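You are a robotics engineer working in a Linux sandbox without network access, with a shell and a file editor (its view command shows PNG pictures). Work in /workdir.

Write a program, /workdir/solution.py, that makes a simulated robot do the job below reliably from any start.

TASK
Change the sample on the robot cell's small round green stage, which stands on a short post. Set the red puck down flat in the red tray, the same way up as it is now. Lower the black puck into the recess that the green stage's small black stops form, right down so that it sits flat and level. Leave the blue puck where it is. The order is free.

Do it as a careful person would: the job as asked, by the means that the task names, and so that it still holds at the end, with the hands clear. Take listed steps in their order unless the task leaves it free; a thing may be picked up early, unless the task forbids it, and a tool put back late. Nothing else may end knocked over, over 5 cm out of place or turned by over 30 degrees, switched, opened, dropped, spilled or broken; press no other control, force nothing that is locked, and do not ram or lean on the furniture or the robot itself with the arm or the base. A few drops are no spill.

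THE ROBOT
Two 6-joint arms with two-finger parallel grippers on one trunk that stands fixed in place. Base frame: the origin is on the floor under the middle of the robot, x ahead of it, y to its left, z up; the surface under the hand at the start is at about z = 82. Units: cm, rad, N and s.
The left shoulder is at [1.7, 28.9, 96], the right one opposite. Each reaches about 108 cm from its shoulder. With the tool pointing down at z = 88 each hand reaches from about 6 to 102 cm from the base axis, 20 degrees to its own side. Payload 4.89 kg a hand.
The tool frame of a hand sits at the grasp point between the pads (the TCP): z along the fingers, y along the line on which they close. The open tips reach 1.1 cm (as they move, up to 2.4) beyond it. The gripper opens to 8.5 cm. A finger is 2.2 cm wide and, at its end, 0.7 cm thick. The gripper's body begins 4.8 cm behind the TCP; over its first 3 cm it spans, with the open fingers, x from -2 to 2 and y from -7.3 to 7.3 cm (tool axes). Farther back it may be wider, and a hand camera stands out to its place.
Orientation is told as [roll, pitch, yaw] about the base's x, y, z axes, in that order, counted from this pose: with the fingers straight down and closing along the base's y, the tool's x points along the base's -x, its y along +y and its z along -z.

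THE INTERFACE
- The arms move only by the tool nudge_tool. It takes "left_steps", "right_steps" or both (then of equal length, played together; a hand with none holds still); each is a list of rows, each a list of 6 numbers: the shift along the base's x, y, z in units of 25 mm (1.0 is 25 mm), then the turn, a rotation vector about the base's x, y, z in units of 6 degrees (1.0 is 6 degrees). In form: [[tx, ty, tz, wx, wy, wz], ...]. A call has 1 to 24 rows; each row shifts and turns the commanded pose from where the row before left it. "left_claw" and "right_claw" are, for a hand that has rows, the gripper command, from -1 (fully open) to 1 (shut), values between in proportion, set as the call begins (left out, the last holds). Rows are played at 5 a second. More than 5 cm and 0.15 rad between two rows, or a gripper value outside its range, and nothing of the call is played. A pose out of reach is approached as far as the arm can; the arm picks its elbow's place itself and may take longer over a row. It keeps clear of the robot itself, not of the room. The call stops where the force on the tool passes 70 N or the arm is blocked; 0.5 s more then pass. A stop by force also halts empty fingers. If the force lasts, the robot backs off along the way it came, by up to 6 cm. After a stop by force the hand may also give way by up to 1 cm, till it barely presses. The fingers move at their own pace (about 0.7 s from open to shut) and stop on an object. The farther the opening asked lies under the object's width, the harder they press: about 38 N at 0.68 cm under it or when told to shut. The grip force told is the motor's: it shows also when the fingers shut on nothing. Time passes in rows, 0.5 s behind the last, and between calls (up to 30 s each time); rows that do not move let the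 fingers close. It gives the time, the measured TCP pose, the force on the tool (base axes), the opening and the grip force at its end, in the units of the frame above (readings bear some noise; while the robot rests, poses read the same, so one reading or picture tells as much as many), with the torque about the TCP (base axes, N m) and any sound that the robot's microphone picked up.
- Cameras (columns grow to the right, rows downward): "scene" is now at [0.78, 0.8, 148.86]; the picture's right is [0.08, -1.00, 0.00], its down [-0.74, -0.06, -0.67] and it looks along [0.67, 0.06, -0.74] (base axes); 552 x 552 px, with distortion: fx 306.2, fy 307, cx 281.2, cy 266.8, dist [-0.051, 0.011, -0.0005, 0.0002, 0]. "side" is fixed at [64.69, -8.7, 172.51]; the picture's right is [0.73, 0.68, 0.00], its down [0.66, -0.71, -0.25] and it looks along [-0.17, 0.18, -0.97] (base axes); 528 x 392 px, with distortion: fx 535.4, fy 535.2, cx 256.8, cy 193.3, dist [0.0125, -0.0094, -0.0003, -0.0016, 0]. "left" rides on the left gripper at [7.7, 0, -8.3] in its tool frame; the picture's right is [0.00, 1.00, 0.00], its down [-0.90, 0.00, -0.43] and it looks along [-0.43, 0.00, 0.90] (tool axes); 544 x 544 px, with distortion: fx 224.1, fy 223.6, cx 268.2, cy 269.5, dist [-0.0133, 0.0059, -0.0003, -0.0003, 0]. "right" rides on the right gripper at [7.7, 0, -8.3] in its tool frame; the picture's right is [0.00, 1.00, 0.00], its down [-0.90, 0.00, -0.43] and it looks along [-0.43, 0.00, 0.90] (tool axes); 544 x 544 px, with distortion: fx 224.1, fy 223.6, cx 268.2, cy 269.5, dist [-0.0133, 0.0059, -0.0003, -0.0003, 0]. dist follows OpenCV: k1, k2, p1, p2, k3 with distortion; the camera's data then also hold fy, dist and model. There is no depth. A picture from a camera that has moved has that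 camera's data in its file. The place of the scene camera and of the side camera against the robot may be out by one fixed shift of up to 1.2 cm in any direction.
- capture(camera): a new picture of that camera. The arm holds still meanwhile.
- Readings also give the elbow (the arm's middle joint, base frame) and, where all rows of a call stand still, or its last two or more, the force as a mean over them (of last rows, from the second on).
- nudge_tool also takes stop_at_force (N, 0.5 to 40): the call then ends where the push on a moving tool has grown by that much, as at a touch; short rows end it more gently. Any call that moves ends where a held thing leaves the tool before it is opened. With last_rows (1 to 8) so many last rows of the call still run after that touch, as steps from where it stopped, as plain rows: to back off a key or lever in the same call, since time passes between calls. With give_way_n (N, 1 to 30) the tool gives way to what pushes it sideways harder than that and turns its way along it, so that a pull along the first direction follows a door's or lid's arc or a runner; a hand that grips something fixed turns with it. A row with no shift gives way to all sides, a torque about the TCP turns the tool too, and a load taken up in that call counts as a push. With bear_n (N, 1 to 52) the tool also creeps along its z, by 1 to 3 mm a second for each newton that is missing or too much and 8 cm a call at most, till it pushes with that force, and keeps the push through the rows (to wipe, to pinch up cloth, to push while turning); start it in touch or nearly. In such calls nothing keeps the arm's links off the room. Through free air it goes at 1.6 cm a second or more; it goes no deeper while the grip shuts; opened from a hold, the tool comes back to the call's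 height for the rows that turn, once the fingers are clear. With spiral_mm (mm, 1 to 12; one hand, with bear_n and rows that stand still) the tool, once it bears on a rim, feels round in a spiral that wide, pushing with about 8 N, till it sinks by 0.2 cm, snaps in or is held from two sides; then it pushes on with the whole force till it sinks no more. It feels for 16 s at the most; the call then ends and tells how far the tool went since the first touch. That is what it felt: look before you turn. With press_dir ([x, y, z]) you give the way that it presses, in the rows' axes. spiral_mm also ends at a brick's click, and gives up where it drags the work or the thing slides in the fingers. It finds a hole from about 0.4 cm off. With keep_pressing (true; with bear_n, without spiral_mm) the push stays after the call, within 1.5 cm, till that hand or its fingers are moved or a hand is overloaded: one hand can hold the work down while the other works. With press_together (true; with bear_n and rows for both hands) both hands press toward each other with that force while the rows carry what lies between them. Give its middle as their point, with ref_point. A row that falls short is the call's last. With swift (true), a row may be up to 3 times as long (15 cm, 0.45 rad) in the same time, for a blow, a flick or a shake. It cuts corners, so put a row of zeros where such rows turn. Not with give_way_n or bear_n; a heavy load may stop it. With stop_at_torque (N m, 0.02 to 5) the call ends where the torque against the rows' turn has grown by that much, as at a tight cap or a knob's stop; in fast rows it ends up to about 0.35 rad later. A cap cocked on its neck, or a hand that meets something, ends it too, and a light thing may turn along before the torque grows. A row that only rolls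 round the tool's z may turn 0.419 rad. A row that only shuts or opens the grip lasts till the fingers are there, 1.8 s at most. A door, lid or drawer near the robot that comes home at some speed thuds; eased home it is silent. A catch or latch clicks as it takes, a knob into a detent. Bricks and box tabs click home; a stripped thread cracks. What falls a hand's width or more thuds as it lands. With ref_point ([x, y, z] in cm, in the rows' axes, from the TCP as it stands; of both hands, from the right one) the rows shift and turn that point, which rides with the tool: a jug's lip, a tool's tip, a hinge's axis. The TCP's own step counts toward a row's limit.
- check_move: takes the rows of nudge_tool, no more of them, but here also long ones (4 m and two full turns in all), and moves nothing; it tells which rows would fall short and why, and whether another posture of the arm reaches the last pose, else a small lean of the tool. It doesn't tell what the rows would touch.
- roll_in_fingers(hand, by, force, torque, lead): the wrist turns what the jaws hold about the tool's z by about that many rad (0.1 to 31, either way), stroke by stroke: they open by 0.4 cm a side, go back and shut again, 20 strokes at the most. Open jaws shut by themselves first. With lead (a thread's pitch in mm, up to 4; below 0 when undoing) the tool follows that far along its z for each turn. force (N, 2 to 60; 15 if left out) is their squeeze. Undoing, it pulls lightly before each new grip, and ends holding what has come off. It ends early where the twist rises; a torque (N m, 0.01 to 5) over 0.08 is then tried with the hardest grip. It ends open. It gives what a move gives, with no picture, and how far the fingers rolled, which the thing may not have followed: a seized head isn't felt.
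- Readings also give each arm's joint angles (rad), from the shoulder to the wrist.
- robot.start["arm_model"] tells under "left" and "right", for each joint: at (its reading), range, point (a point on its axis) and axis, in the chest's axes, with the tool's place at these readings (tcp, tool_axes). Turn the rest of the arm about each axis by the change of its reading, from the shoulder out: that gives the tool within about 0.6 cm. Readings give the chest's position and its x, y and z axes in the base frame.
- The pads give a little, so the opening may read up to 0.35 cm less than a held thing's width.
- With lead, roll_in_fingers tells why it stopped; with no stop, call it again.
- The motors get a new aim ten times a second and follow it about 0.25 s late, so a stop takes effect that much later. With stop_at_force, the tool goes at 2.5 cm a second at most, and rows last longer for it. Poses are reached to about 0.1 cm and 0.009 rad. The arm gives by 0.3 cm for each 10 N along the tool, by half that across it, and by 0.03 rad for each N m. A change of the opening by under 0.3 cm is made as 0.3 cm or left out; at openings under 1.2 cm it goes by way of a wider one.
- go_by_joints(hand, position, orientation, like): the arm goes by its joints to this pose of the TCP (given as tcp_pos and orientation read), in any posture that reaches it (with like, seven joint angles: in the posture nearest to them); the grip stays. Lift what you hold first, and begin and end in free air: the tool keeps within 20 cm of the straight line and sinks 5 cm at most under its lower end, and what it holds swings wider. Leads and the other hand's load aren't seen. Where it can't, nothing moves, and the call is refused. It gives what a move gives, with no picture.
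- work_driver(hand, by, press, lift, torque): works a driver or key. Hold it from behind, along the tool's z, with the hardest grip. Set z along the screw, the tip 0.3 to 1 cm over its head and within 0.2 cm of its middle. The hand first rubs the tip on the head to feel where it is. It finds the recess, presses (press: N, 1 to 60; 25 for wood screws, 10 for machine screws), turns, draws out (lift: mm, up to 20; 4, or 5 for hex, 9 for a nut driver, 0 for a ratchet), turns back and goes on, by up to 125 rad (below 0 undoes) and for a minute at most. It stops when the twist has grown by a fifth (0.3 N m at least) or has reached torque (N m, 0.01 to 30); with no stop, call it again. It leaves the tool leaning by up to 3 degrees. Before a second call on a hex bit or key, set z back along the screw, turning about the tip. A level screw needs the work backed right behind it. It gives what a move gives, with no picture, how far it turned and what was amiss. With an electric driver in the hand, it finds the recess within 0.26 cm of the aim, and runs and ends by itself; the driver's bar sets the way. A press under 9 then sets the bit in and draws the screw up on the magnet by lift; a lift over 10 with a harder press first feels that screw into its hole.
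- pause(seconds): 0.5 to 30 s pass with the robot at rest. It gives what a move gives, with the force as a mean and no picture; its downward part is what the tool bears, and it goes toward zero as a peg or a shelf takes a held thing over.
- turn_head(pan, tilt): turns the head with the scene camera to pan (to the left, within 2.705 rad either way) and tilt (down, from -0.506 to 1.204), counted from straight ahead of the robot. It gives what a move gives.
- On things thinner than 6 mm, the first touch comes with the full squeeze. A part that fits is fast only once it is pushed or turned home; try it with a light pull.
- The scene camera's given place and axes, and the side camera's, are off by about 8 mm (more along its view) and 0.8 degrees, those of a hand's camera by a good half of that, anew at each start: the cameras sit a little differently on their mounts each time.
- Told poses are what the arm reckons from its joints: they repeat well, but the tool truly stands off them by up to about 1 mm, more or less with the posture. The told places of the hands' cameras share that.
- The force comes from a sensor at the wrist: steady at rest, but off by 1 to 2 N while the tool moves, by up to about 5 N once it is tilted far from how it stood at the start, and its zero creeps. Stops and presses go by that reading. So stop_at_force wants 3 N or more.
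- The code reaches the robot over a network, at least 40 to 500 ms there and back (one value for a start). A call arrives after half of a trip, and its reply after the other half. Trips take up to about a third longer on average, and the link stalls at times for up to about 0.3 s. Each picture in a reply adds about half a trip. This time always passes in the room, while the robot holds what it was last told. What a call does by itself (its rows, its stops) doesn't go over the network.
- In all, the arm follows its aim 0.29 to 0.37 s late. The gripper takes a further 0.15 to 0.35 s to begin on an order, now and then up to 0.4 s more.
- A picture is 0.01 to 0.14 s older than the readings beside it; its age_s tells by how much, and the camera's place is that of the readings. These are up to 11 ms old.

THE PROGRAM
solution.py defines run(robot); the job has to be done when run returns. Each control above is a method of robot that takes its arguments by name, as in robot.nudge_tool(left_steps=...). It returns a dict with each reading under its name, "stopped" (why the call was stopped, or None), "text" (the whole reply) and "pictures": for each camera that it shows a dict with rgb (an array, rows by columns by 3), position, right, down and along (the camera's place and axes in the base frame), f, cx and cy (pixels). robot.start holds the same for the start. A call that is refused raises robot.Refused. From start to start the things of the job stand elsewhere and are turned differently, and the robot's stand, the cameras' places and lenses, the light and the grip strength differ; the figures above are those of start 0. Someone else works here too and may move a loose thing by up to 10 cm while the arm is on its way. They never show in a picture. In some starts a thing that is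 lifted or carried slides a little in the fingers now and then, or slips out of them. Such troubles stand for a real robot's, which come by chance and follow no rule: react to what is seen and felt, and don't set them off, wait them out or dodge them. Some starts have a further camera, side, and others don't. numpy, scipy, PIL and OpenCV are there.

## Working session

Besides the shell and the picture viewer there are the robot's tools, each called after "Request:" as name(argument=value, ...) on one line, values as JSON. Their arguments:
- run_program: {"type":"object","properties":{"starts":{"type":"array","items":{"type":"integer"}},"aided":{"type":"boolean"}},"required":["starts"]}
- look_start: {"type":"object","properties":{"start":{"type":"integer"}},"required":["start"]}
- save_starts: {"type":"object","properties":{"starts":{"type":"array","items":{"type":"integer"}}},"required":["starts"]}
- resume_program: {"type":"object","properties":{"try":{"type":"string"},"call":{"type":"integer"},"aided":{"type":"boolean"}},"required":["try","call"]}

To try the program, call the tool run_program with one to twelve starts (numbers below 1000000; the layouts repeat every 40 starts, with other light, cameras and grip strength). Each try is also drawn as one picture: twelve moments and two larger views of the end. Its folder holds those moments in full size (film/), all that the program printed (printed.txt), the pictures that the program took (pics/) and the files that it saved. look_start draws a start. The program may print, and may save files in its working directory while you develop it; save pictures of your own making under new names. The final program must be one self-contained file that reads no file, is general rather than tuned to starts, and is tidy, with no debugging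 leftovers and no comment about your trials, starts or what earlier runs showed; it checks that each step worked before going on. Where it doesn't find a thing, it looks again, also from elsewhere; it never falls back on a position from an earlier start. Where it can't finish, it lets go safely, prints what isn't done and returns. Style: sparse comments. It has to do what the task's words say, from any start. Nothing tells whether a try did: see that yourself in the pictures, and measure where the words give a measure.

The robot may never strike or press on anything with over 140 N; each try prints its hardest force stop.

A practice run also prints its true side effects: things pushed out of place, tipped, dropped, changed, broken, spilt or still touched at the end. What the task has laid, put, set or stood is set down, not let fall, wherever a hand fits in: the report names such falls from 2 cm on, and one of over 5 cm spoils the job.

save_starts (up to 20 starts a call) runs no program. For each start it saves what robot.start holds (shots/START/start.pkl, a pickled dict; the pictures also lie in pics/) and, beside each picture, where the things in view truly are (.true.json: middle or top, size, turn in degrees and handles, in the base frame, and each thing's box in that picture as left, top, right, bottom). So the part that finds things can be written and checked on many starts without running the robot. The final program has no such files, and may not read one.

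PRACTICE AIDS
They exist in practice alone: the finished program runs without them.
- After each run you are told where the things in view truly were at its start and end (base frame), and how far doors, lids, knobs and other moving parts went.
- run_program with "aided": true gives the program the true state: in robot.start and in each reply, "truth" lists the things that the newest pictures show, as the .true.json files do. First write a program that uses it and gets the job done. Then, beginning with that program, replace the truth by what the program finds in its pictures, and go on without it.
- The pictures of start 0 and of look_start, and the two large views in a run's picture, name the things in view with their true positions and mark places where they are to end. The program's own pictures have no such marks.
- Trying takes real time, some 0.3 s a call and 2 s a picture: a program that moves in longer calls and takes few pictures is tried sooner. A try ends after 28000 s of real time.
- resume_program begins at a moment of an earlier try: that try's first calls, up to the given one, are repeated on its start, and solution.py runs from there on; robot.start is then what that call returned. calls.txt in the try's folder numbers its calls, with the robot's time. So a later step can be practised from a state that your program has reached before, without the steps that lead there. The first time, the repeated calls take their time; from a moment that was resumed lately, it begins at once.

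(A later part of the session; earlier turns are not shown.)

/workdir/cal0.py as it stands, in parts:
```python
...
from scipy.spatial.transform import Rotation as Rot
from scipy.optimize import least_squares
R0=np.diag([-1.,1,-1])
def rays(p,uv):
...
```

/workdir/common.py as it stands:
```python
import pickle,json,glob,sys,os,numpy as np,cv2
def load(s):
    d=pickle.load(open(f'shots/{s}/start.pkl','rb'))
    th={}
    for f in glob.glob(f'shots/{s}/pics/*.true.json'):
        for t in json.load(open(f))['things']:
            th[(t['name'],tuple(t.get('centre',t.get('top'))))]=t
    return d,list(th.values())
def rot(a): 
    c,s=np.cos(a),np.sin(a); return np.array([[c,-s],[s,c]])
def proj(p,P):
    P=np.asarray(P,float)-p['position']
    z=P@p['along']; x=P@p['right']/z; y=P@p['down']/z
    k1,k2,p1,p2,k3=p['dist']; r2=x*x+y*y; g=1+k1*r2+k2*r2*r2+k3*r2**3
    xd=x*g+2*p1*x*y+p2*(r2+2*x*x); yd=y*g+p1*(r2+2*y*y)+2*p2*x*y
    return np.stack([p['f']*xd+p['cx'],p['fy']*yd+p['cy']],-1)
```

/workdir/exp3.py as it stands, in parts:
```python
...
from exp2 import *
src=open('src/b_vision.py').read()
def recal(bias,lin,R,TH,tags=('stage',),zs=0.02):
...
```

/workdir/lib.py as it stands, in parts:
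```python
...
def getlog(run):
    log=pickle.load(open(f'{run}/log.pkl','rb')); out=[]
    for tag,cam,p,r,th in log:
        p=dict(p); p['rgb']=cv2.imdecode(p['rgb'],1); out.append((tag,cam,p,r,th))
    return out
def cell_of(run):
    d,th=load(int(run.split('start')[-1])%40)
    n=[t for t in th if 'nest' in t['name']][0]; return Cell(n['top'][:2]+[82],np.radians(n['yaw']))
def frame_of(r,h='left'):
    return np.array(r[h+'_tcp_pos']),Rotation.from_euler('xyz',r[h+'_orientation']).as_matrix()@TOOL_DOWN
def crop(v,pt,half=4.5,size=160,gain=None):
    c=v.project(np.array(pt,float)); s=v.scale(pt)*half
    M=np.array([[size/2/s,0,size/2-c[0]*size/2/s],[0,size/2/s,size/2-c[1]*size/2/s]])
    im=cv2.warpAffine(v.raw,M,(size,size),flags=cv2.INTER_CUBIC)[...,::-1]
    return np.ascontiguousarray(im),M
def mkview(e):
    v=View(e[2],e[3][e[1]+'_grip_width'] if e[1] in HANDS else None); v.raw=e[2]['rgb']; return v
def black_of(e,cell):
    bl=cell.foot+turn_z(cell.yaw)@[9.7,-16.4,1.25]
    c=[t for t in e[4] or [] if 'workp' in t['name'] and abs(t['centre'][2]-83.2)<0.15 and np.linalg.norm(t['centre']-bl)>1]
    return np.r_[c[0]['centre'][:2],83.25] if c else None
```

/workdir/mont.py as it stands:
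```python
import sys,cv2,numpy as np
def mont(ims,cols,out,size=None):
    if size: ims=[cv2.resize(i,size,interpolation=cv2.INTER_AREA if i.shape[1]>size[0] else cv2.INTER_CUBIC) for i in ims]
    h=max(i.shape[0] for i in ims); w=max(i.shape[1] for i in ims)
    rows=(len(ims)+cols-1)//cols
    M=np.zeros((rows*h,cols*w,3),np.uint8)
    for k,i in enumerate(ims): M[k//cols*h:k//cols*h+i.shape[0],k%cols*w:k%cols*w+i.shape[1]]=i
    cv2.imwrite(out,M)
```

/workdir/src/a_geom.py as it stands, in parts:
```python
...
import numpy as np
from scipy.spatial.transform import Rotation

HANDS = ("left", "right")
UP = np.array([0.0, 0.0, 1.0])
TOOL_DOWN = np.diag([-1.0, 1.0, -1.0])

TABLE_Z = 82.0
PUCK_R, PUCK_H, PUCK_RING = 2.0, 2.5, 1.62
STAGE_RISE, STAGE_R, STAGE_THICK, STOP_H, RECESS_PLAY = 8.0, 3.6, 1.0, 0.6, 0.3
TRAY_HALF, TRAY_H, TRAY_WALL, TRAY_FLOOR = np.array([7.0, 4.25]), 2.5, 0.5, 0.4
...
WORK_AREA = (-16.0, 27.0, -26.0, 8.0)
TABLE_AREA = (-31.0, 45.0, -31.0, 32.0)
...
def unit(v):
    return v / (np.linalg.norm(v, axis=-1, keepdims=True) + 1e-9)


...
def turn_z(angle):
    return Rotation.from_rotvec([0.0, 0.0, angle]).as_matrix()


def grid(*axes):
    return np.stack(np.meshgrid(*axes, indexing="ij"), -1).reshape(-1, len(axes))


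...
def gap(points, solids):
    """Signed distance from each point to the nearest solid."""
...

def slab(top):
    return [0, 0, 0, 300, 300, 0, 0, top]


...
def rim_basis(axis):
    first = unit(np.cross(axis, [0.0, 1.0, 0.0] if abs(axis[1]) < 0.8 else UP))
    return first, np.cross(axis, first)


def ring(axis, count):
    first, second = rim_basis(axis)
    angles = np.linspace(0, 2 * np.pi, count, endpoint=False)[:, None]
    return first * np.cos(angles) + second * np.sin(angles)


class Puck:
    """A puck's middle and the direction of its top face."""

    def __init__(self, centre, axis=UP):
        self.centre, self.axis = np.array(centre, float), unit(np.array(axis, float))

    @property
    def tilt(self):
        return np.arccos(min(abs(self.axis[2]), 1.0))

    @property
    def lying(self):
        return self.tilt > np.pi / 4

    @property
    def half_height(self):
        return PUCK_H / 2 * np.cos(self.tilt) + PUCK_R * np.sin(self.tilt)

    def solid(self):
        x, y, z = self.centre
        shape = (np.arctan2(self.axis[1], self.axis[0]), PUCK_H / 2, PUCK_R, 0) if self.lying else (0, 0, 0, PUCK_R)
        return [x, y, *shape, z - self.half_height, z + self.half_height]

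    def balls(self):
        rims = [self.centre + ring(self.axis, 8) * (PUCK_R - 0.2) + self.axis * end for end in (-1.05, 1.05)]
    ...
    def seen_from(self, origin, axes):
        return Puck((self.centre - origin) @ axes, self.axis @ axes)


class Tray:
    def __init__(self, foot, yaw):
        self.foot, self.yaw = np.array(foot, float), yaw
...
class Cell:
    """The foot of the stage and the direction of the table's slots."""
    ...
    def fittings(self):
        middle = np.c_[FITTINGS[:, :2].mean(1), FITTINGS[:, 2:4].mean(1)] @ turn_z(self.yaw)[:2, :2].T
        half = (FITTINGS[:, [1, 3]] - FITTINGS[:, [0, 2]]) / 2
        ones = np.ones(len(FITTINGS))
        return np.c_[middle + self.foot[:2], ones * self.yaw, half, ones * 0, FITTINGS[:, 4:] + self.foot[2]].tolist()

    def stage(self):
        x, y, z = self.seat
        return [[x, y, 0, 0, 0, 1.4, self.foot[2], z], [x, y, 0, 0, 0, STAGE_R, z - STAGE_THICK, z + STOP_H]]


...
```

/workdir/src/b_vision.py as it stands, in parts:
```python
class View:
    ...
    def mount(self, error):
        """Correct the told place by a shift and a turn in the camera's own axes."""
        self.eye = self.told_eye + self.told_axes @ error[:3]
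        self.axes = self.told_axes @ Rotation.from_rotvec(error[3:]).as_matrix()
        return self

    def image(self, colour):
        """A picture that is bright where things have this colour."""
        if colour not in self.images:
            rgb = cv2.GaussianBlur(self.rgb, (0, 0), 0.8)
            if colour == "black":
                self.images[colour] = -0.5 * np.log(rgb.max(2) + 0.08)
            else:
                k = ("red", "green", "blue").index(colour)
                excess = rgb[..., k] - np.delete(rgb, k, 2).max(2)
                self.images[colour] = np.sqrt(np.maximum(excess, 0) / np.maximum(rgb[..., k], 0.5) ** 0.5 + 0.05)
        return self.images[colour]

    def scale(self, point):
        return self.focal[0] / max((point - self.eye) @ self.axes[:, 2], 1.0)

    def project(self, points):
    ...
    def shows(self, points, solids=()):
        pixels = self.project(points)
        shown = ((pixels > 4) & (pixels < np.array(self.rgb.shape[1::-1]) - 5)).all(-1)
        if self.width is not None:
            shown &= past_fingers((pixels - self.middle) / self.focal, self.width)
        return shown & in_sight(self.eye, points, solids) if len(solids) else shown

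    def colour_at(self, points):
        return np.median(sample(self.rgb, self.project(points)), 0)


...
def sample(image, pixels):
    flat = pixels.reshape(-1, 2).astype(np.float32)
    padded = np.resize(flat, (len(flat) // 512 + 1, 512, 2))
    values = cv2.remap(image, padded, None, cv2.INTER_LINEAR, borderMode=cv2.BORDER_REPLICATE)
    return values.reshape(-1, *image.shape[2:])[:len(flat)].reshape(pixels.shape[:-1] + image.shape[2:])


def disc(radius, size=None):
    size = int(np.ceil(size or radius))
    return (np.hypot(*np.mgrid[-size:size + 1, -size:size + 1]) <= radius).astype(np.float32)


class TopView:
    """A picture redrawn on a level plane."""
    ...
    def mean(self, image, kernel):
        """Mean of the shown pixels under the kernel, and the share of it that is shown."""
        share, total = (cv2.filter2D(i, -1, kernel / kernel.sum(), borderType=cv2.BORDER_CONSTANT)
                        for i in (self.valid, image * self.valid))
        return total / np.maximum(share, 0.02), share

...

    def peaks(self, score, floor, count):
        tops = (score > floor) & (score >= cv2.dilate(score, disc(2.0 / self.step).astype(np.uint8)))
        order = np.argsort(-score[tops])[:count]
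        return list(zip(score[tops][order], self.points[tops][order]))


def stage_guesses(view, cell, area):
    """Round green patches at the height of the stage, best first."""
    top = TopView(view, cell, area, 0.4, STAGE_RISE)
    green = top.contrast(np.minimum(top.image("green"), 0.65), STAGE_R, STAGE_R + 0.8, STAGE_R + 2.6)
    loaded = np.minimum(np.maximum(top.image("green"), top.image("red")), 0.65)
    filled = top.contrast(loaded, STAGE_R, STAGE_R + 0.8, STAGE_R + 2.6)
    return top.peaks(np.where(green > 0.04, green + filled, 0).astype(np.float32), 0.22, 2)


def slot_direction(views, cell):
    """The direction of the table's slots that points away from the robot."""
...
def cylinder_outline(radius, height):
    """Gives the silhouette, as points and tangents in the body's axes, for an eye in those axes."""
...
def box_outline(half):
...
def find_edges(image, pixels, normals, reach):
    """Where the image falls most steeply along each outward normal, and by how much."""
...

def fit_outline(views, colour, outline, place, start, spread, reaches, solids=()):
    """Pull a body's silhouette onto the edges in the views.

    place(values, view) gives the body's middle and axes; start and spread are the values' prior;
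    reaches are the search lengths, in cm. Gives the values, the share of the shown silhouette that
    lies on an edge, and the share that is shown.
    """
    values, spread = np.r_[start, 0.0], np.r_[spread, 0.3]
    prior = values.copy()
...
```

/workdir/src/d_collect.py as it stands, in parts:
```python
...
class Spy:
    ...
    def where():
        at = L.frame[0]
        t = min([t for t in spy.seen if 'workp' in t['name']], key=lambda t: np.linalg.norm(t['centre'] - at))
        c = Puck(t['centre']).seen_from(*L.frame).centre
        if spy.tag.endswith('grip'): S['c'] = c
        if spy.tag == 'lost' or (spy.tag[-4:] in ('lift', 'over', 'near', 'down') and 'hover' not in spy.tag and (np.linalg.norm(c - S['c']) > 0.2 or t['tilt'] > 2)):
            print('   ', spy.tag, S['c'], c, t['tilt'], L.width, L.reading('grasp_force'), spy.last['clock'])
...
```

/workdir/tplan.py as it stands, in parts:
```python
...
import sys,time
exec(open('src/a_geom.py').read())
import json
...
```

```bash
cd /workdir && cp src/b_vision.py src/old_b_vision.py && python - <<'E'
s=open('src/b_vision.py').read()
head=s[:s.index('def fit_outline')]
head=head.replace('''    def image(self, colour):
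        """A picture that is bright where things have this colour."""
''','''    def excess(self, colour):
        weights = np.where(np.arange(3) == CHANNELS.index(colour), 1.0, -0.5).astype(np.float32)
        return cv2.GaussianBlur(self.rgb @ weights, (0, 0), 0.8)

    def image(self, colour):
        """A picture that is bright where things have this colour."""
''',1).replace('("red", "green", "blue").index(colour)','CHANNELS.index(colour)')
head=head.replace('''    def scale(self, point):''','''    def edges(self, blur):
        """Edges as vectors at twice their angle, and thin dark lines; both are evened out to a strength near 1."""
        if blur not in self.images:
            shade = cv2.GaussianBlur(2 * np.sqrt(self.rgb + 0.05), (0, 0), blur)
            gx, gy = (cv2.Sobel(shade, cv2.CV_32F, *order, scale=1 / 8) for order in ((1, 0), (0, 1)))
            twice, bend = ((gx + 1j * gy) ** 2).mean(2), cv2.Laplacian(shade.mean(2), cv2.CV_32F)
            size, around = np.sqrt(abs(twice)) + 1e-6, disc(2.5 * blur).astype(np.uint8)
            twice /= size * (cv2.dilate(size, around) + 0.006 / blur ** 0.5)
            self.images[blur] = np.dstack([twice.real, twice.imag]), bend / (cv2.dilate(abs(bend), around) + 0.015)
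        return self.images[blur]

    def scale(self, point):''',1)
head=head.replace('''    def colour_at(self, points):
        return np.median(sample(self.rgb, self.project(points)), 0)
''','''    def coloured(self, colour, points):
        rgb = sample(cv2.GaussianBlur(self.rgb, (0, 0), 1.5), self.project(points))
        tint = np.ptp(rgb, axis=-1) / (rgb.max(-1) + 0.15)
        return tint < 0.22 if colour == "black" else (tint > 0.22) & (rgb.argmax(-1) == CHANNELS.index(colour))
''')
head=head.replace('''    return top.peaks(np.where(green > 0.04, green + filled, 0).astype(np.float32), 0.22, 2)''','''    return top.peaks(np.where(green > 0.02, green + filled, 0).astype(np.float32), 0.12, 3)''')
tail='''def fit_outline(view, image, outline, place, start, spread, reaches, solids):
    """Pull a body's silhouette onto the edges of an image in which it is bright.

    place(values) gives the body's middle and axes, start and spread are the values' prior, and
    reaches are the search lengths. Gives the values and the share of the silhouette on an edge.
    """
    values, spread = np.array(start), np.array(spread)

    def pixels_of(points, trial):
        middle, axes = place(trial)
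        return view.project(middle + points @ axes.T)

    def misses(trial):
        return ((pixels_of(points, trial) - edges) * normals).sum(1)[falls > 0.04]

    for reach in reaches:
        middle, axes = place(values)
        points, tangents = outline((view.eye - middle) @ axes)
        shown = view.shows(middle + points @ axes.T, solids)
        if shown.sum() < 16:
            return values, 0.0
        points, pixels = points[shown], pixels_of(points[shown], values)
        normals = unit(pixels_of(points + 0.05 * tangents[shown], values) - pixels)[:, ::-1] * [1, -1]
        normals *= np.sign(((pixels - view.project(middle)) * normals).sum(1))[:, None]
        span = max(2.0, round(reach * view.scale(middle)))
        edges, falls = find_edges(image, pixels, normals, span)
        for tolerance in np.maximum(0.7, span * np.array([0.5, 0.3, 0.2, 0.15])):
            miss = misses(values)
            slopes = np.stack([misses(values + 0.01 * step) - miss for step in np.diag(spread)], 1) / 0.01
            weights = 0.5 / (1 + (miss / tolerance) ** 2) ** 2
            system = slopes.T @ (slopes * weights[:, None]) + np.eye(len(values))
            values = values - spread * np.linalg.solve(system, slopes.T @ (weights * miss) + (values - start) / spread)
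    return values, (abs(misses(values)) < 1.3).sum() / max(shown.sum(), 0.5 * len(shown))


def find_stage(view, cell, area):
    """The seat of the stage as this view sees it, or None."""
    for _, guess in stage_guesses(view, cell, area):
        seat, support = fit_outline(view, view.excess("green"), cylinder_outline(STAGE_R, STAGE_THICK),
                                    lambda values: (values - UP * STAGE_THICK / 2, np.eye(3)), guess, [2, 2, 0.7],
                                    (1.0, 0.8, 0.5, 0.2), [Puck(guess + UP * PUCK_H / 2).solid()])
        if support > 0.65 and abs(seat[2] - guess[2]) < 2.5:
            return seat
    return None


def calibrate(sightings):
    """The seat of the stage and the error in a hand camera's mount, from sightings from several sides."""
    seen = [(view, (seat - view.eye) @ view.axes) for view, seat in sightings]
    start = np.r_[sightings[-1][1][:2], TABLE_Z + STAGE_RISE, np.zeros(6)]

    def misses(values):
        parts = [(values - start) / np.r_[9, 9, 0.03, [0.4] * 3, [0.006] * 3]]
        for view, local in seen:
            view.mount(values[3:])
            parts.append(((values[:3] - view.eye) @ view.axes - local) / [0.04, 0.04, 0.03 + (local[2] / 75) ** 2])
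        return np.concatenate(parts)

    values = least_squares(misses, start, loss="soft_l1", x_scale="jac").x
    return values[:3], values[3:], np.sqrt(np.mean(misses(values)[len(start):] ** 2))


def fit_tray(view, guess, solids):
    values, support = fit_outline(view, view.image("red"), box_outline(np.r_[TRAY_HALF, TRAY_H / 2] - 0.05),
                                  lambda values: (np.r_[values[:2], guess.centre[2]], turn_z(values[2])),
                                  np.r_[guess.centre[:2], guess.yaw], [2, 2, 0.3], (1.5, 1.0, 0.5, 0.25), solids)
    return Tray(np.r_[values[:2], guess.foot[2]], values[2]), support


def find_tray(view, cell, solids):
    top = TopView(view, cell, TABLE_AREA, 0.4, TRAY_H / 2, solids)
    red = np.clip((top.image("red") - 0.33) / 0.1, 0, 1) * top.valid
    offsets = grid(*[np.arange(-24, 25) * 0.4] * 2, [0])
    guesses = []
    for yaw in np.radians(np.arange(0, 180, 10)):
        beyond = (abs(offsets @ turn_z(yaw))[:, :2] - TRAY_HALF).max(1).reshape(49, 49)
        inside, around = np.float32(beyond < 0), np.float32((beyond >= 0) & (beyond < 2))
        score = cv2.filter2D(2 * red - top.valid, -1, inside) - cv2.filter2D(red, -1, around)
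        guesses += [(share, point, yaw) for share, point in top.peaks(score / inside.sum(), 0.2, 1)]
    guesses.sort(key=lambda guess: -guess[0])
    fits = [fit_tray(view, Tray(point - UP * TRAY_H / 2, cell.yaw + yaw), solids) for _, point, yaw in guesses[:2]]
    return max(fits, key=lambda fit: fit[1], default=(None, 0.0))


def puck_edges(eye, centres, axes):
    """The edges that the eye sees of each puck, with tangents and weights, and the ring on its near face."""
    way = eye - centres
    face = axes * np.sign((way * axes).sum(1, keepdims=True))
    radial = way - face * (way * face).sum(1, keepdims=True)
    off_axis = np.linalg.norm(radial, axis=1, keepdims=True)
    flank, slant = np.arccos(PUCK_R / np.maximum(off_axis, PUCK_R)), off_axis / np.linalg.norm(way, axis=1)[:, None]
    rim = np.linspace(-np.pi, np.pi, 32, endpoint=False) + 0 * flank
    angles = np.c_[rim, flank * np.linspace(-0.9, 0.9, 14), flank * np.repeat([-1, 1], 3)][..., None]
    heights = np.r_[[1] * 32, [-1] * 14, [-0.6, 0.2, 0.6] * 2][:, None] * (PUCK_H / 2 - PUCK_BEVEL)
    radii = PUCK_R - np.r_[[1.5] * 46, [0.5] * 6][:, None] * PUCK_BEVEL
    outward = np.cos(angles) * unit(radial)[:, None] + np.sin(angles) * np.cross(face, unit(radial))[:, None]
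    tangents = np.cross(face[:, None], outward)
    tangents[:, 46:] = face[:, None]
    weights = np.c_[np.where(abs(rim) < flank, 0.6 * slant, 1), np.tile(flank / 1.5, 14), np.tile(slant * flank, 6)]
    grooves = (centres + face * (PUCK_H / 2 - 0.02))[:, None] + outward[:, :32] * PUCK_RING
    return centres[:, None] + face[:, None] * heights + outward * radii, tangents, weights, grooves


def puck_merit(view, centres, axes, blur, solids=()):
    """For each pose, how well the outline meets edges of all directions, and how clearly the ring shows."""
    points, tangents, weights, grooves = puck_edges(view.eye, centres, axes)
    edges, lines = view.edges(blur)
    pixels = view.project(points)
    wanted = -(unit(view.project(points + 0.05 * tangents) - pixels) @ [1, 1j]) ** 2
    found = sample(edges, pixels) @ [1, 1j]
    hits = abs(found) * np.maximum((found * wanted.conj()).real / (abs(found) + 1e-6), 0) ** 4
    shown = view.shows(points, solids) * weights
    shown /= np.maximum(shown.sum(1), 0.75 * weights.sum(1))[:, None]
    outline = (hits * shown).sum(1)
    lopsided = abs(((hits - outline[:, None]) * wanted * shown).sum(1))
    return outline - lopsided, sample(lines, view.project(grooves)).mean(1)


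def refine_puck(view, puck, freedoms, steps, cost=None):
    """Climb to the best match along the freedoms, each a shift and a change of the axis."""
    state = np.r_[puck.centre, puck.axis]
    moves = grid(*[np.arange(-2, 3)] * len(freedoms)) @ freedoms
    ring_weight = np.clip((view.scale(puck.centre) - 7) / 10, 0, 0.5)
    for step in steps:
        trials = state + moves * step
        trials[:, 3:] = unit(trials[:, 3:])
        coarse = step * view.scale(puck.centre) > 2
        outline, groove = puck_merit(view, trials[:, :3], trials[:, 3:], 2.0 if coarse else 1.0)
        merit = outline + groove * ring_weight * (not coarse) - (cost(trials) if cost else 0)
        state = trials[merit.argmax()]
    return Puck(state[:3], state[3:]), merit.max()


def fit_puck(view, colour, guess, solids, tilting=False):
    """Refine a guess at a resting puck, and tell how well it matches."""
    freedoms = list(np.eye(6)[:2])
    if tilting or guess.lying:
        turns = rim_basis(guess.axis) if tilting else [np.cross(UP, guess.axis)]
        freedoms += [np.r_[0, 0, 0, 0.5 * turn] for turn in turns]
    puck, _ = refine_puck(view, guess, np.array(freedoms), (0.2, 0.12, 0.08, 0.05, 0.025))
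    body = puck.centre + np.concatenate([ring(unit(view.eye - puck.centre), 12) * r for r in (0.6, 1.2)])
    matches = view.coloured(colour, body).mean() > 0.6
    return puck, puck_merit(view, puck.centre[None], puck.axis[None], 1.0, solids)[0][0] * matches


def find_puck(view, colour, cell, solids, area, axes):
    """The best match for a puck that rests on the table or on a low solid, with one of these axes."""
    top = TopView(view, cell, area, 0.3, 0.0)
    floors = floor_under(top.points, solids, cell.seat[2])
    guesses = []
    for axis in axes:
        centres = np.dstack([top.points[..., :2], floors + Puck(UP, axis).half_height])
        likely = view.shows(centres) & view.coloured(colour, centres) & (gap(centres, solids) > 1.1)
        score = np.zeros(likely.shape, np.float32)
        if likely.any():
            parts = np.array_split(centres[likely], likely.sum() // 4000 + 1)
            score[likely] = np.concatenate([puck_merit(view, part, axis[None], 2.0)[0] for part in parts])
        guesses += [(merit, Puck(centre, axis)) for merit, centre in top.peaks(score, 0.08, 8, centres)]
    guesses.sort(key=lambda guess: -guess[0])
    fits = [fit_puck(view, colour, guess, solids) for _, guess in guesses[:8 + len(axes)]]
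    return max(fits, key=lambda fit: fit[1], default=(None, 0.0))


def fit_held(view, frame, expected):
    """The puck in the fingers, in the tool frame: it may have slid and turned between the pads."""
    place, axes = frame
    before, side = expected.placed(place, axes), axes[:, 1]
    sight = unit(before.centre - view.eye)
    across, turn = np.cross(side, sight), np.cross(side, before.axis)
    pivot = -np.sign(sight @ before.axis) * PUCK_H / 2
    freedoms = np.array([np.r_[across, 0, 0, 0], np.r_[3 * sight, 0, 0, 0], 0.6 * np.r_[-pivot * turn, turn],
                         np.r_[0.5 * side, 0, 0, 0]])

    def cost(trials):
        shift = trials[:, :3] - before.centre
        odds = np.c_[shift @ np.cross(side, UP) / 0.25, np.maximum(shift[:, 2] / 0.25, -shift[:, 2] / 0.8),
                     np.linalg.norm(trials[:, 3:] - before.axis, axis=1) / 0.08]
        return 0.025 * np.log1p(odds ** 2).sum(1) + 0.01 * (shift @ side / 0.1) ** 2

    trials = np.r_[before.centre, before.axis] + grid(np.arange(-1.5, 1.5, 0.08), *[np.arange(-0.6, 0.61, 0.1)] * 2) @ freedoms[:3]
    merit = puck_merit(view, trials[:, :3], unit(trials[:, 3:]), 2.0)[0] - cost(trials)
    starts = [before] + [Puck(trial[:3], trial[3:]) for trial in trials[np.argsort(-merit)[:3]]]
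    puck, merit = max((refine_puck(view, start, freedoms, (0.05, 0.04, 0.025, 0.012), cost) for start in starts),
                      key=lambda fit: fit[1])
    held = puck.seen_from(place, axes)
    return Puck(held.centre * [1, 0, 1], held.axis * [1, 0, 1]), merit
'''
head=head.replace('''    def peaks(self, score, floor, count):''','''    def peaks(self, score, floor, count, points=None):''').replace("self.points[tops][order]))","(self.points if points is None else points)[tops][order]))")
open('src/b_vision.py','w').write(head+tail)

s=open('src/a_geom.py').read()
s=s.replace('from scipy.spatial','from scipy.optimize import least_squares\nfrom scipy.spatial')
s=s.replace('HANDS = ("left", "right")\n','HANDS = ("left", "right")\nCHANNELS = ("red", "green", "blue")\n')
s=s.replace('PUCK_R, PUCK_H, PUCK_RING = 2.0, 2.5, 1.62','PUCK_R, PUCK_H, PUCK_RING, PUCK_BEVEL = 2.0, 2.5, 1.59, 0.04')
s=s.replace('= 8.0, 3.6, 1.0, 0.6, 0.3','= 8.0, 3.6, 0.65, 0.6, 0.3')
s=s.replace('''def slab(top):''','''def floor_under(points, solids, ceiling):
    """The height of the table, or of the highest solid below the ceiling, at each point."""
    floors = np.array(points[..., 2])
    for solid in solids:
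        if solid[7] < ceiling + 1:
            covered = gap(points, [[*solid[:6], -999, 999]]) < 0
            floors[covered] = np.maximum(floors[covered], min(solid[7], ceiling))
    return floors


def slab(top):''')
s=s.replace('''        return Puck((self.centre - origin) @ axes, self.axis @ axes)
''','''        return Puck((self.centre - origin) @ axes, self.axis @ axes)

    def placed(self, origin, axes):
        return Puck(origin + axes @ self.centre, axes @ self.axis)
''')
s=s.replace('''    def solid(self):
        return [*self.foot[:2], self.yaw, *TRAY_HALF, 0, self.foot[2], self.foot[2] + TRAY_H]

    def walls(self):
        walls = []
''','''    @property
    def centre(self):
        return self.foot + UP * TRAY_H / 2

    def rim(self):
        return self.foot + grid([-1, 0, 1], [-1, 1], [1]) * np.r_[TRAY_HALF, TRAY_H] @ turn_z(self.yaw).T

    def solids(self):
        walls = [[*self.foot[:2], self.yaw, *TRAY_HALF, 0, self.foot[2], self.foot[2] + TRAY_FLOOR]]
''')
s=s.replace('''    def solid(self):
        x, y, z = self.centre''','''    def rim(self):
        return self.centre + ring(self.axis, 8) * PUCK_R

    def solids(self):
        x, y, z = self.centre''').replace("return [x, y, *shape, z - self.half_height, z + self.half_height]","return [[x, y, *shape, z - self.half_height, z + self.half_height]]")
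open('src/a_geom.py','w').write(s)
s=open('src/b_vision.py').read().replace("[Puck(guess + UP * PUCK_H / 2).solid()]","Puck(guess + UP * PUCK_H / 2).solids()"); open('src/b_vision.py','w').write(s)
E
cat > tv.py <<'E'
from lib import *
import lib
def dataset(pat='runs/00[67]*',verbose=False):
    for run in sorted(glob.glob(pat)):
        cell=cell_of(run); log=getlog(run); V=[mkview(e) for e in log]
        s0=find_stage(V[0],Cell([0,0,82],0),(35,112,-60,60))
        if len(log)<5: 
            if verbose: print(run,None if s0 is None else s0-cell.seat)
            continue
        S=[(v,find_stage(v,Cell(cell.foot+[1,1,0],cell.yaw),(-10,10,-10,10))) for v,e in zip(V,log) if e[0] in('stage','survey','red_hover')]
        ok=[s for s in S if s[1] is not None]
        seat,err,res=calibrate(ok)
        for v in V: v.mount(err)
        if verbose: print(run[5:],None if s0 is None else s0-cell.seat,[int(s[1] is not None) for s in S],seat-cell.seat,err*[1,1,1,57,57,57],round(res,2),'yaw',round(np.degrees(slot_direction([s[0] for s in S],cell)-cell.yaw),2))
        yield run,cell,log,V
def ev_find(D,verbose=False):
    T=[];F=[];E=[]
    for run,cell,log,V in D:
        out=f'{run[5:]:12s}'
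        so=cell.fittings()+cell.stage()+Puck(cell.seat+UP*1.25).solids()
        for k,(e,v) in enumerate(zip(log,V)):
            b=black_of(e,cell)
            if e[0] in('survey','close','black_hover') and b is not None and not(e[0]=='black_hover' and (k+1==len(log) or log[k+1][0]=='black_hover')):
                p,s=find_puck(v,'black',cell,so,WORK_AREA,[UP]); er=np.linalg.norm(p.centre-b)
                p,fa=find_puck(v,'black',cell,so+[[*b[:2],0,0,0,3,0,99]],WORK_AREA,[UP])
                out+=f' {e[0][0]} {s:.2f}@{er*10:.1f}/{fa:.2f}'; T.append(s);F.append(fa);E.append(er)
        if verbose: print(out)
    return f'true min {min(T):.2f} p10 {np.percentile(T,10):.2f} med {np.median(T):.2f} | false max {max(F):.2f} med {np.median(F):.2f} | err med {np.median(E):.3f} max {max(E):.2f}'
def ev_held(D,verbose=False,off=(0,0)):
    E=[];S=[]
    for run,cell,log,V in D:
        out=f'{run[5:]:12s}'
        for e,v in zip(log,V):
            if e[0] in('red_near','black_over','black_near','black_down'):
                at,R=frame_of(e[3]); tp=min([t for t in e[4] if 'workp' in t['name']],key=lambda t:np.linalg.norm(t['centre']-at))
                c=np.array(tp['centre']); c[2]=(c[2]+sum(tp['foot_top_z']))/3; ah=np.cross(R[:,1],UP)
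                h,s=fit_held(v,(at,R),Puck(c+ah*off[0]+UP*off[1]).seen_from(at,R)); w=h.placed(at,R)
                E.append([(w.centre-c)@ah,(w.centre-c)[2],w.axis@ah]); S.append(s); out+=f' {e[0][0]}{e[0][-4]} {s:.2f}({E[-1][0]*10:4.1f},{E[-1][1]*10:4.1f},{E[-1][2]*57:3.0f})'
        if verbose: print(out)
    E=np.array(E)*[10,10,57]; return f'held mean {E.mean(0)} sd {E.std(0)} max {abs(E).max(0)} score min {min(S):.2f} mean {np.mean(S):.3f}'
if __name__=='__main__':
    D=list(dataset(verbose=True)); t=time.time(); print(ev_find(D,True),time.time()-t); t=time.time(); print(ev_held(D,True),time.time()-t); print(ev_held(D,off=(0.3,0.5))); print(ev_held(D,off=(-0.4,0.3)))
E
python tv.py
```

```text
006_start0 [-0.52 -0.58  0.49] [1, 1, 1, 1, 1, 1] [-0.   -0.02 -0.  ] [ 0.35 -0.3   0.39 -0.47  0.15 -0.  ] 0.56 yaw 0.12
006_start2 [-0.48 -0.29  0.09] [1, 0, 1, 1, 1, 1] [ 0.05 -0.06 -0.  ] [-0.06  0.14  0.08 -0.34  0.17 -0.14] 0.43 yaw 0.13
007_start1 [-0.3   0.09  0.37] [1, 1, 1, 1, 1, 1] [ 0.01  0.08 -0.  ] [-0.02  0.52 -0.12  0.46  0.19  0.1 ] 0.53 yaw -0.19
runs/007_start11 [-1.18  0.06  0.38]
007_start12 [-1.16  0.4   0.26] [1, 1, 1, 1, 1, 1] [ 0.01 -0.06 -0.  ] [-0.42  0.36  0.05 -0.42 -0.34 -0.25] 0.59 yaw -0.14
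007_start13 [-0.51  0.65  0.37] [1, 1, 1, 1, 1, 1] [0.05 0.06 0.  ] [-0.44  0.32  0.17 -0.11 -0.24 -0.1 ] 0.31 yaw -0.1
007_start14 [-0.02  0.27  0.51] [1, 1, 1, 1, 1, 1] [ 0.   -0.04 -0.  ] [-0.36 -0.18  0.63 -0.03  0.08  0.15] 0.53 yaw -0.55
runs/007_start15 [-0.61  0.34  0.38]
007_start3 [-0.85  0.12  0.34] [1, 0, 1, 1, 1, 1] [0.01 0.03 0.  ] [-0.42  0.73  1.    0.14  0.14 -0.44] 0.29 yaw -0.65
007_start5 [-0.34  0.41  0.64] [1, 1, 1, 1, 1, 1] [ 0.03  0.04 -0.  ] [-0.36  0.04  0.7  -0.06  0.3   0.8 ] 0.69 yaw -0.01
007_start6 [0.1  0.19 0.27] [1, 1, 1, 1, 1, 1] [ 0.01 -0.01 -0.  ] [-0.06  0.11 -0.26  0.3  -0.06  0.18] 0.53 yaw 0.17
007_start7 [ 0.03 -0.06  0.45] [1, 1, 1, 1, 1, 1] [0.04 0.02 0.  ] [-0.18 -0.24 -0.59  0.1   0.3  -0.11] 0.52 yaw 0.2
007_start8 [-0.14  0.32  0.31] [1, 1, 1, 1, 1, 1] [-0.    0.02  0.  ] [-0.06 -0.32 -0.3  -0.24 -0.41 -0.17] 0.6 yaw 0.08
007_start9 [-0.74 -0.    0.26] [1, 1, 1, 1, 1, 1] [-0.01  0.02 -0.01] [-0.19  0.05  0.33 -0.27  0.03 -0.2 ] 0.58 yaw -0.17
006_start0   s 0.31@165.6/0.31 s 0.46@0.6/0.29 c 0.43@0.9/0.22 c 0.46@1.3/0.05 b 0.44@1.0/0.19
006_start2   s 0.46@0.9/0.30 s 0.43@0.7/0.24 c 0.45@0.5/0.20 c 0.37@0.5/0.23 b 0.47@0.4/0.17
007_start1   s 0.51@1.4/0.34 s 0.59@0.6/0.29 c 0.63@0.3/0.23 c 0.60@0.5/0.20 b 0.61@0.4/0.24
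007_start12  s 0.59@0.7/0.24 s 0.57@1.0/0.23 c 0.61@1.6/0.25 c 0.61@1.0/0.19 b 0.54@1.1/0.25
007_start13  s 0.47@1.4/0.30 s 0.53@1.5/0.23 c 0.63@1.1/0.23 c 0.40@1.5/0.23 b 0.38@1.6/0.26
007_start14  s 0.46@1.0/0.28 s 0.31@0.4/0.23 c 0.49@0.5/0.27 c 0.36@1.2/0.25
007_start3   s 0.38@1.8/0.27 s 0.29@2.4/0.23 c 0.40@0.8/0.20 c 0.39@0.2/0.19 b 0.36@0.5/0.27
007_start5   s 0.52@1.0/0.30 s 0.57@1.5/0.25 c 0.49@0.7/0.21 c 0.54@0.6/0.19 b 0.62@0.4/0.21
007_start6   s 0.53@0.5/0.27 s 0.62@0.4/0.27 c 0.55@0.8/0.30 c 0.61@0.1/0.27
007_start7   s 0.37@0.9/0.32 s 0.35@1.2/0.26 c 0.44@1.0/0.27 c 0.42@1.3/0.22 b 0.43@1.5/0.20
007_start8   s 0.54@1.8/0.24 s 0.58@1.2/0.23 c 0.46@0.5/0.21 c 0.51@1.4/0.20
007_start9   s 0.51@1.5/0.29 s 0.47@1.2/0.21 c 0.55@0.6/0.26 c 0.58@0.8/0.25 b 0.48@0.7/0.25
true min 0.29 p10 0.37 med 0.48 | false max 0.34 med 0.24 | err med 0.092 max 16.56 20.928452014923096
006_start0   rn 0.86(-0.4, 1.4,  1) bo 0.67( 0.8, 0.5,  1) bn 0.70( 1.1, 0.5, -0) bd 0.65( 0.8, 0.9,  1)
006_start2   rn 0.73(-1.3, 2.2, -1) bo 0.60( 0.0, 1.0,  0) bn 0.63(-0.5, 0.8,  0) bd 0.55( 0.7, 0.5,  0)
007_start1   rn 0.83(-0.3, 0.8,  0) bo 0.58( 0.1, 0.7,  0) bn 0.54(-0.3, 0.6, -0) bd 0.44( 0.9,-0.8, -0)
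007_start12  rn 0.80(-1.0, 0.9,  0) bo 0.72(-0.7, 0.6,  0) bn 0.70(-0.1,-0.1, -0) bd 0.69(-0.5, 0.1,  0)
007_start13  rn 0.94( 0.3, 1.1, -0) bo 0.76(-0.2, 0.7,  0) bn 0.79( 0.4, 0.8, -0) bd 0.72(-0.1, 1.0, -0)
007_start14  rn 0.77( 0.4,-0.0, -2)
007_start3   rn 0.90( 0.2, 0.9,  1) bo 0.56(-1.1, 0.7,  0) bn 0.55(-1.3, 0.9, -0) bd 0.42(-1.3, 0.7,  0)
007_start5   rn 0.91( 0.4, 1.2, -0) bo 0.76( 0.3, 1.3,  0) bn 0.79( 0.3, 1.3,  0) bd 0.67( 0.8, 0.7, -0)
007_start6   rn 0.84(-0.5, 0.7,  0)
007_start7   rn 0.84( 1.0, 0.3, -0) bo 0.51( 3.7,-3.7, 11) bn 0.55( 2.8,-3.5, 11) bd 0.52( 0.7,-3.5, 11)
007_start8   rn 0.86(-0.0, 0.4, -0)
007_start9   rn 0.93(-0.1, 1.5,  0) bo 0.80( 0.6, 0.5, -0) bn 0.82( 0.3, 0.4,  0) bd 0.70( 1.1,-0.1, -0)
held mean [0.21 0.38 0.95] sd [0.98 1.24 2.92] max [ 3.73  3.67 11.27] score min 0.42 mean 0.708 9.998379468917847
held mean [0.74 0.66 1.32] sd [2.01 2.99 3.6 ] max [ 8.59 14.83 16.  ] score min 0.34 mean 0.675
held mean [-0.35  0.83  0.89] sd [0.93 1.15 2.45] max [ 2.38  3.42 11.31] score min 0.31 mean 0.677
```

```bash
cd /workdir && python - <<'E'
s=open('src/b_vision.py').read()
s=s.replace('''    weights = np.c_[np.where(abs(rim) < flank, 0.6 * slant, 1), np.tile(flank / 1.5, 14), np.tile(slant * flank, 6)]
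''','''    far_rim = np.clip(4 * np.sqrt(np.maximum(1 - slant ** 2, 0)) - 0.6, 0.1, 1)
    weights = np.c_[np.where(abs(rim) < flank, 0.6 * slant, far_rim), np.tile(flank / 1.5, 14), np.tile(slant * flank, 6)]
''')
open('src/b_vision.py','w').write(s)
E
cat > t5.py <<'E'
from tv import *
D=list(dataset()); print(ev_held(D)); print(ev_held(D,off=(0.3,0.5))); print(ev_held(D,off=(-0.4,0.3)))
L=[];T=[]
for run,cell,log,V in D:
    so=cell.fittings()+cell.stage()+Puck(cell.seat+UP*1.25).solids()
    for k,(e,v) in enumerate(zip(log,V)):
        b=black_of(e,cell)
        if e[0] in('survey','close') and b is not None:
            for lst,(p,s) in ((L,find_puck(v,'black',cell,so+[[*b[:2],0,0,0,3,0,99]],WORK_AREA,[UP])),(T,fit_puck(v,'black',Puck(b),so))):
                im,M=crop(v,p.centre,4,220); im=(255*(im/255.)**0.7).astype(np.uint8)
                for q in v.project(puck_edges(v.eye,p.centre[None],UP[None])[0][0]): q=M@np.r_[q,1]; cv2.circle(im,(int(q[0]),int(q[1])),0,(0,255,255),-1)
                cv2.putText(im,f'{run[14:]} {e[0]} {s:.2f}',(2,12),0,0.45,(0,255,255)); lst.append((s,im))
L.sort(key=lambda x:-x[0]); T.sort(key=lambda x:x[0]); mont([x[1] for x in L[:14]+T[:7]],7,'v/false.png')
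E
python t5.py
```

```text
held mean [0.05 0.66 0.35] sd [0.72 0.84 1.97] max [ 1.68  3.25 11.74] score min 0.35 mean 0.700
held mean [0.62 1.12 0.21] sd [1.92 2.59 1.46] max [ 8.59 14.83  5.68] score min 0.34 mean 0.666
held mean [-0.41  0.85  0.89] sd [0.96 1.17 2.5 ] max [ 2.61  3.43 11.62] score min 0.33 mean 0.678
```

View /workdir/v/false.png

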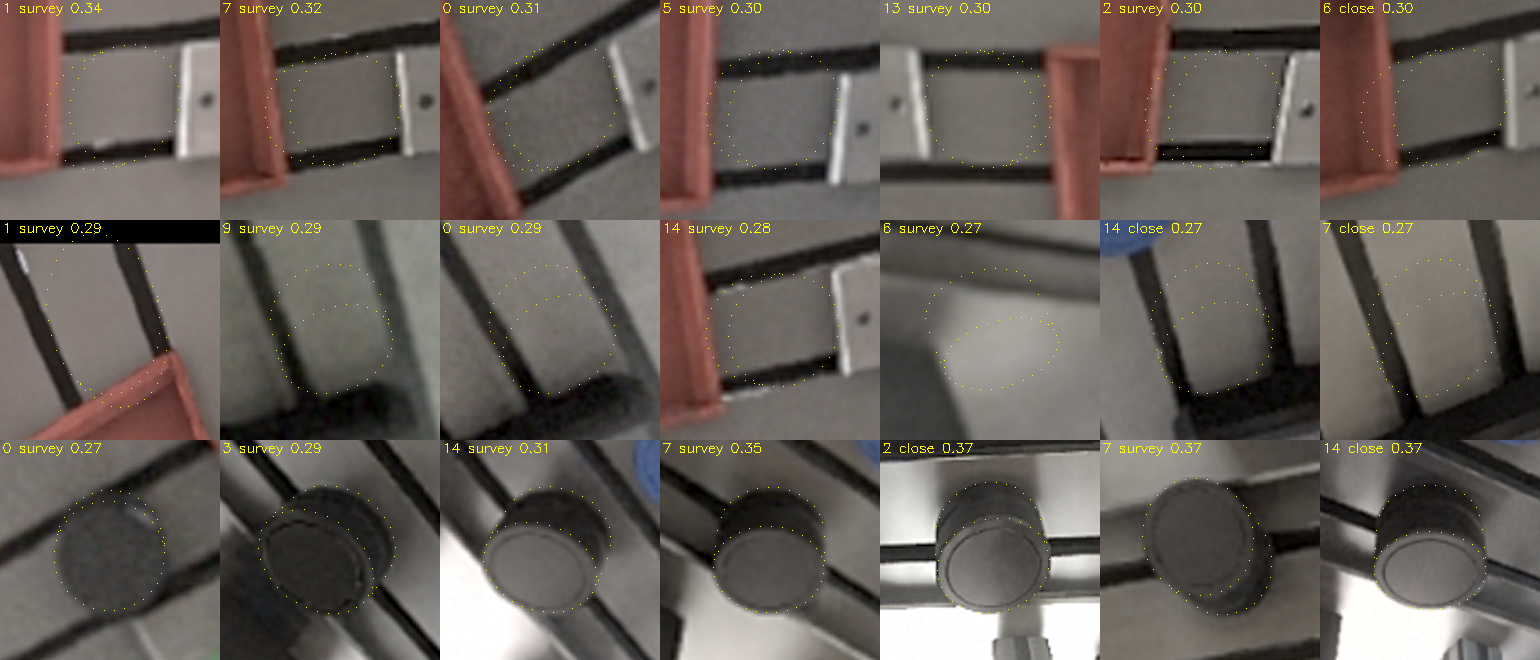

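```bash
cd /workdir && cat > t6.py <<'E'
from tv import *
D=list(dataset())
def dark(view,puck):
    pts,_,w,_=puck_edges(view.eye,puck.centre[None],puck.axis[None]); px=view.project(pts[0]); c=view.project(puck.centre)
    hull=cv2.convexHull(px.astype(np.float32))[:,0]; im=view.image('black')
    d=sample(im,c+(hull-c)*0.8)-sample(im,c+(hull-c)*1.25)
    return (d>0.04).mean()
L=[];T=[];items=[]
for run,cell,log,V in D:
    so=cell.fittings()+cell.stage()+Puck(cell.seat+UP*1.25).solids()
    for k,(e,v) in enumerate(zip(log,V)):
        b=black_of(e,cell)
        if e[0] in('survey','close','black_hover') and b is not None and not(e[0]=='black_hover' and (k+1==len(log) or log[k+1][0]=='black_hover')):
            items.append((v,b,so))
            for lst,(p,s) in ((L,find_puck(v,'black',cell,so+[[*b[:2],0,0,0,3,0,99]],WORK_AREA,[UP])),(T,fit_puck(v,'black',Puck(b),so))): lst.append((s,dark(v,p)))
L=np.array(L);T=np.array(T)
print('true dark',np.sort(T[:,1])[:12]); print('false',L[np.argsort(-L[:,0])][:14].T); print(np.sort(L[:,1])[-12:])
src=open('src/b_vision.py').read(); f=src[src.index('def puck_edges'):src.index('def puck_merit')]
def tr(ht,hb,rt,rb,rs):
    g=f.replace("* (PUCK_H / 2 - PUCK_BEVEL)",f"* (PUCK_H / 2 - np.r_[[{ht}]*32,[{hb}]*20][:,None])").replace("np.r_[[1.5] * 46, [0.5] * 6][:, None] * PUCK_BEVEL",f"np.r_[[{rt}]*32,[{rb}]*14,[{rs}]*6][:,None]")
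    exec(g,lib.__dict__); r=[fit_puck(v,'black',Puck(b),so) for v,b,so in items]; s=[x[1] for x in r]
    print((ht,hb,rt,rb,rs),f'{np.mean(s):.3f} p10 {np.percentile(s,10):.3f} err {np.mean([np.linalg.norm(x[0].centre-i[1]) for x,i in zip(r,items)]):.3f}',ev_held(D))
for a in [(.04,.04,.06,.06,.02),(.04,.04,.1,.1,.05),(.04,.1,.06,.1,.05),(.02,.1,.1,.1,.05),(.06,.06,.08,.08,.05),(.03,.03,.13,.13,.08)]: tr(*a)
E
python t6.py
```

```text
true dark [0.65 0.66 0.67 0.67 0.67 0.69 0.7  0.72 0.72 0.72 0.72 0.73]
false [[0.34 0.32 0.31 0.3  0.3  0.3  0.3  0.3  0.29 0.29 0.29 0.28 0.27 0.27]
 [0.57 0.58 0.63 0.2  0.67 0.64 0.58 0.49 0.31 0.19 0.19 0.69 0.17 0.25]]
[0.57 0.58 0.58 0.63 0.63 0.64 0.64 0.66 0.67 0.67 0.69 0.69]
(0.04, 0.04, 0.06, 0.06, 0.02) 0.486 p10 0.370 err 0.095 held mean [0.05 0.66 0.35] sd [0.72 0.84 1.97] max [ 1.68  3.25 11.74] score min 0.35 mean 0.700
(0.04, 0.04, 0.1, 0.1, 0.05) 0.461 p10 0.346 err 0.106 held mean [-0.7   1.27  0.27] sd [0.8  0.61 0.91] max [2.82 2.4  3.  ] score min 0.37 mean 0.687
(0.04, 0.1, 0.06, 0.1, 0.05) 0.470 p10 0.346 err 0.104 held mean [-0.76  1.01  0.75] sd [1.36 1.   2.14] max [ 4.03  3.   11.23] score min 0.35 mean 0.663
(0.02, 0.1, 0.1, 0.1, 0.05) 0.459 p10 0.342 err 0.108 held mean [-0.93  1.22  0.54] sd [1.12 0.96 2.15] max [ 3.44  3.17 11.23] score min 0.37 mean 0.680
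(0.06, 0.06, 0.08, 0.08, 0.05) 0.470 p10 0.345 err 0.101 held mean [-0.66  1.12  0.73] sd [0.97 0.89 2.07] max [ 3.19  2.89 12.52] score min 0.37 mean 0.682
(0.03, 0.03, 0.13, 0.13, 0.08) 0.430 p10 0.327 err 0.112 held mean [-1.3   1.67  0.5 ] sd [0.95 0.68 0.98] max [3.54 2.8  3.  ] score min 0.37 mean 0.661
```

```bash
cd /workdir && cat > t7.py <<'E'
from tv import *
D=list(dataset()); items=[]
for run,cell,log,V in D:
    so=cell.fittings()+cell.stage()+Puck(cell.seat+UP*1.25).solids()
    for k,(e,v) in enumerate(zip(log,V)):
        b=black_of(e,cell)
        if e[0] in('survey','close','black_hover') and b is not None and not(e[0]=='black_hover' and (k+1==len(log) or log[k+1][0]=='black_hover')): items.append((v,b,so))
src=open('src/b_vision.py').read(); f=src[src.index('def puck_edges'):src.index('def puck_merit')]
def tr(ht,hb,rt,rb,rs):
    g=f.replace("* (PUCK_H / 2 - PUCK_BEVEL)",f"* (PUCK_H / 2 - np.r_[[{ht}]*32,[{hb}]*20][:,None])").replace("np.r_[[1.5] * 46, [0.5] * 6][:, None] * PUCK_BEVEL",f"np.r_[[{rt}]*32,[{rb}]*14,[{rs}]*6][:,None]")
    exec(g,lib.__dict__); r=[fit_puck(v,'black',Puck(b),so) for v,b,so in items]; s=[x[1] for x in r]
    print((ht,hb,rt,rb,rs),f'{np.mean(s):.3f} p10 {np.percentile(s,10):.3f} err {np.mean([np.linalg.norm(x[0].centre-i[1]) for x,i in zip(r,items)]):.3f}',ev_held(D))
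for a in [(.02,.02,.03,.03,.0),(.04,.0,.04,.04,.0),(.0,.0,.06,.04,.0),(.02,.02,.04,.04,.01)]: tr(*a)
m=src[src.index('def puck_merit'):src.index('def refine_puck')]
def tm(h2,h4,rev,pw=4):
    g=m.replace("lopsided = abs(((hits - outline[:, None]) * wanted * shown).sum(1))",f"lopsided = {h2}*abs(((hits - outline[:, None]) * wanted * shown).sum(1))+{h4}*abs(((hits - outline[:, None]) * wanted**2 * shown).sum(1))").replace("0) ** 4",f"0) ** {pw}")
    g=g.replace("    shown = view.shows",f"    o=unit(pixels-view.project(centres)[:,None])*1.5; im=view.image('black'); hits=hits*np.where(sample(im,pixels-o)>sample(im,pixels+o),1,{rev})\n    shown = view.shows")
    exec(g,lib.__dict__); print(h2,h4,rev,pw,ev_find(D))
for a in [(1,0,1),(1,1,1),(0.7,0.7,1),(0.7,0.7,0.6),(0.7,0.7,0.3),(0.7,0.7,0.6,2),(0.7,0.7,0.6,8)]: tm(*a)
E
python t7.py
```

```text
(0.02, 0.02, 0.03, 0.03, 0.0) 0.484 p10 0.346 err 0.096 held mean [0.82 0.03 0.41] sd [0.68 1.05 2.58] max [ 3.08  3.64 11.35] score min 0.32 mean 0.693
(0.04, 0.0, 0.04, 0.04, 0.0) 0.488 p10 0.359 err 0.095 held mean [0.68 0.2  0.52] sd [0.71 1.04 2.57] max [ 3.56  3.64 11.62] score min 0.36 mean 0.706
(0.0, 0.0, 0.06, 0.04, 0.0) 0.484 p10 0.352 err 0.093 held mean [0.8  0.12 0.34] sd [0.9  0.99 2.65] max [ 3.87  3.7  11.35] score min 0.33 mean 0.712
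(0.02, 0.02, 0.04, 0.04, 0.01) 0.488 p10 0.358 err 0.095 held mean [0.6  0.29 0.19] sd [0.69 0.86 1.93] max [ 2.84  3.54 11.35] score min 0.32 mean 0.696
1 0 1 4 true min 0.27 p10 0.36 med 0.50 | false max 0.35 med 0.24 | err med 0.077 max 16.56
1 1 1 4 true min 0.19 p10 0.31 med 0.43 | false max 0.25 med 0.16 | err med 0.092 max 15.69
0.7 0.7 1 4 true min 0.20 p10 0.36 med 0.45 | false max 0.29 med 0.18 | err med 0.080 max 15.55
0.7 0.7 0.6 4 true min 0.15 p10 0.31 med 0.41 | false max 0.21 med 0.14 | err med 0.092 max 16.56
0.7 0.7 0.3 4 true min 0.16 p10 0.26 med 0.39 | false max 0.21 med 0.13 | err med 0.091 max 0.23
0.7 0.7 0.6 2 true min 0.21 p10 0.36 med 0.45 | false max 0.26 med 0.18 | err med 0.086 max 16.56
0.7 0.7 0.6 8 true min 0.10 p10 0.25 med 0.37 | false max 0.17 med 0.10 | err med 0.091 max 16.59
```

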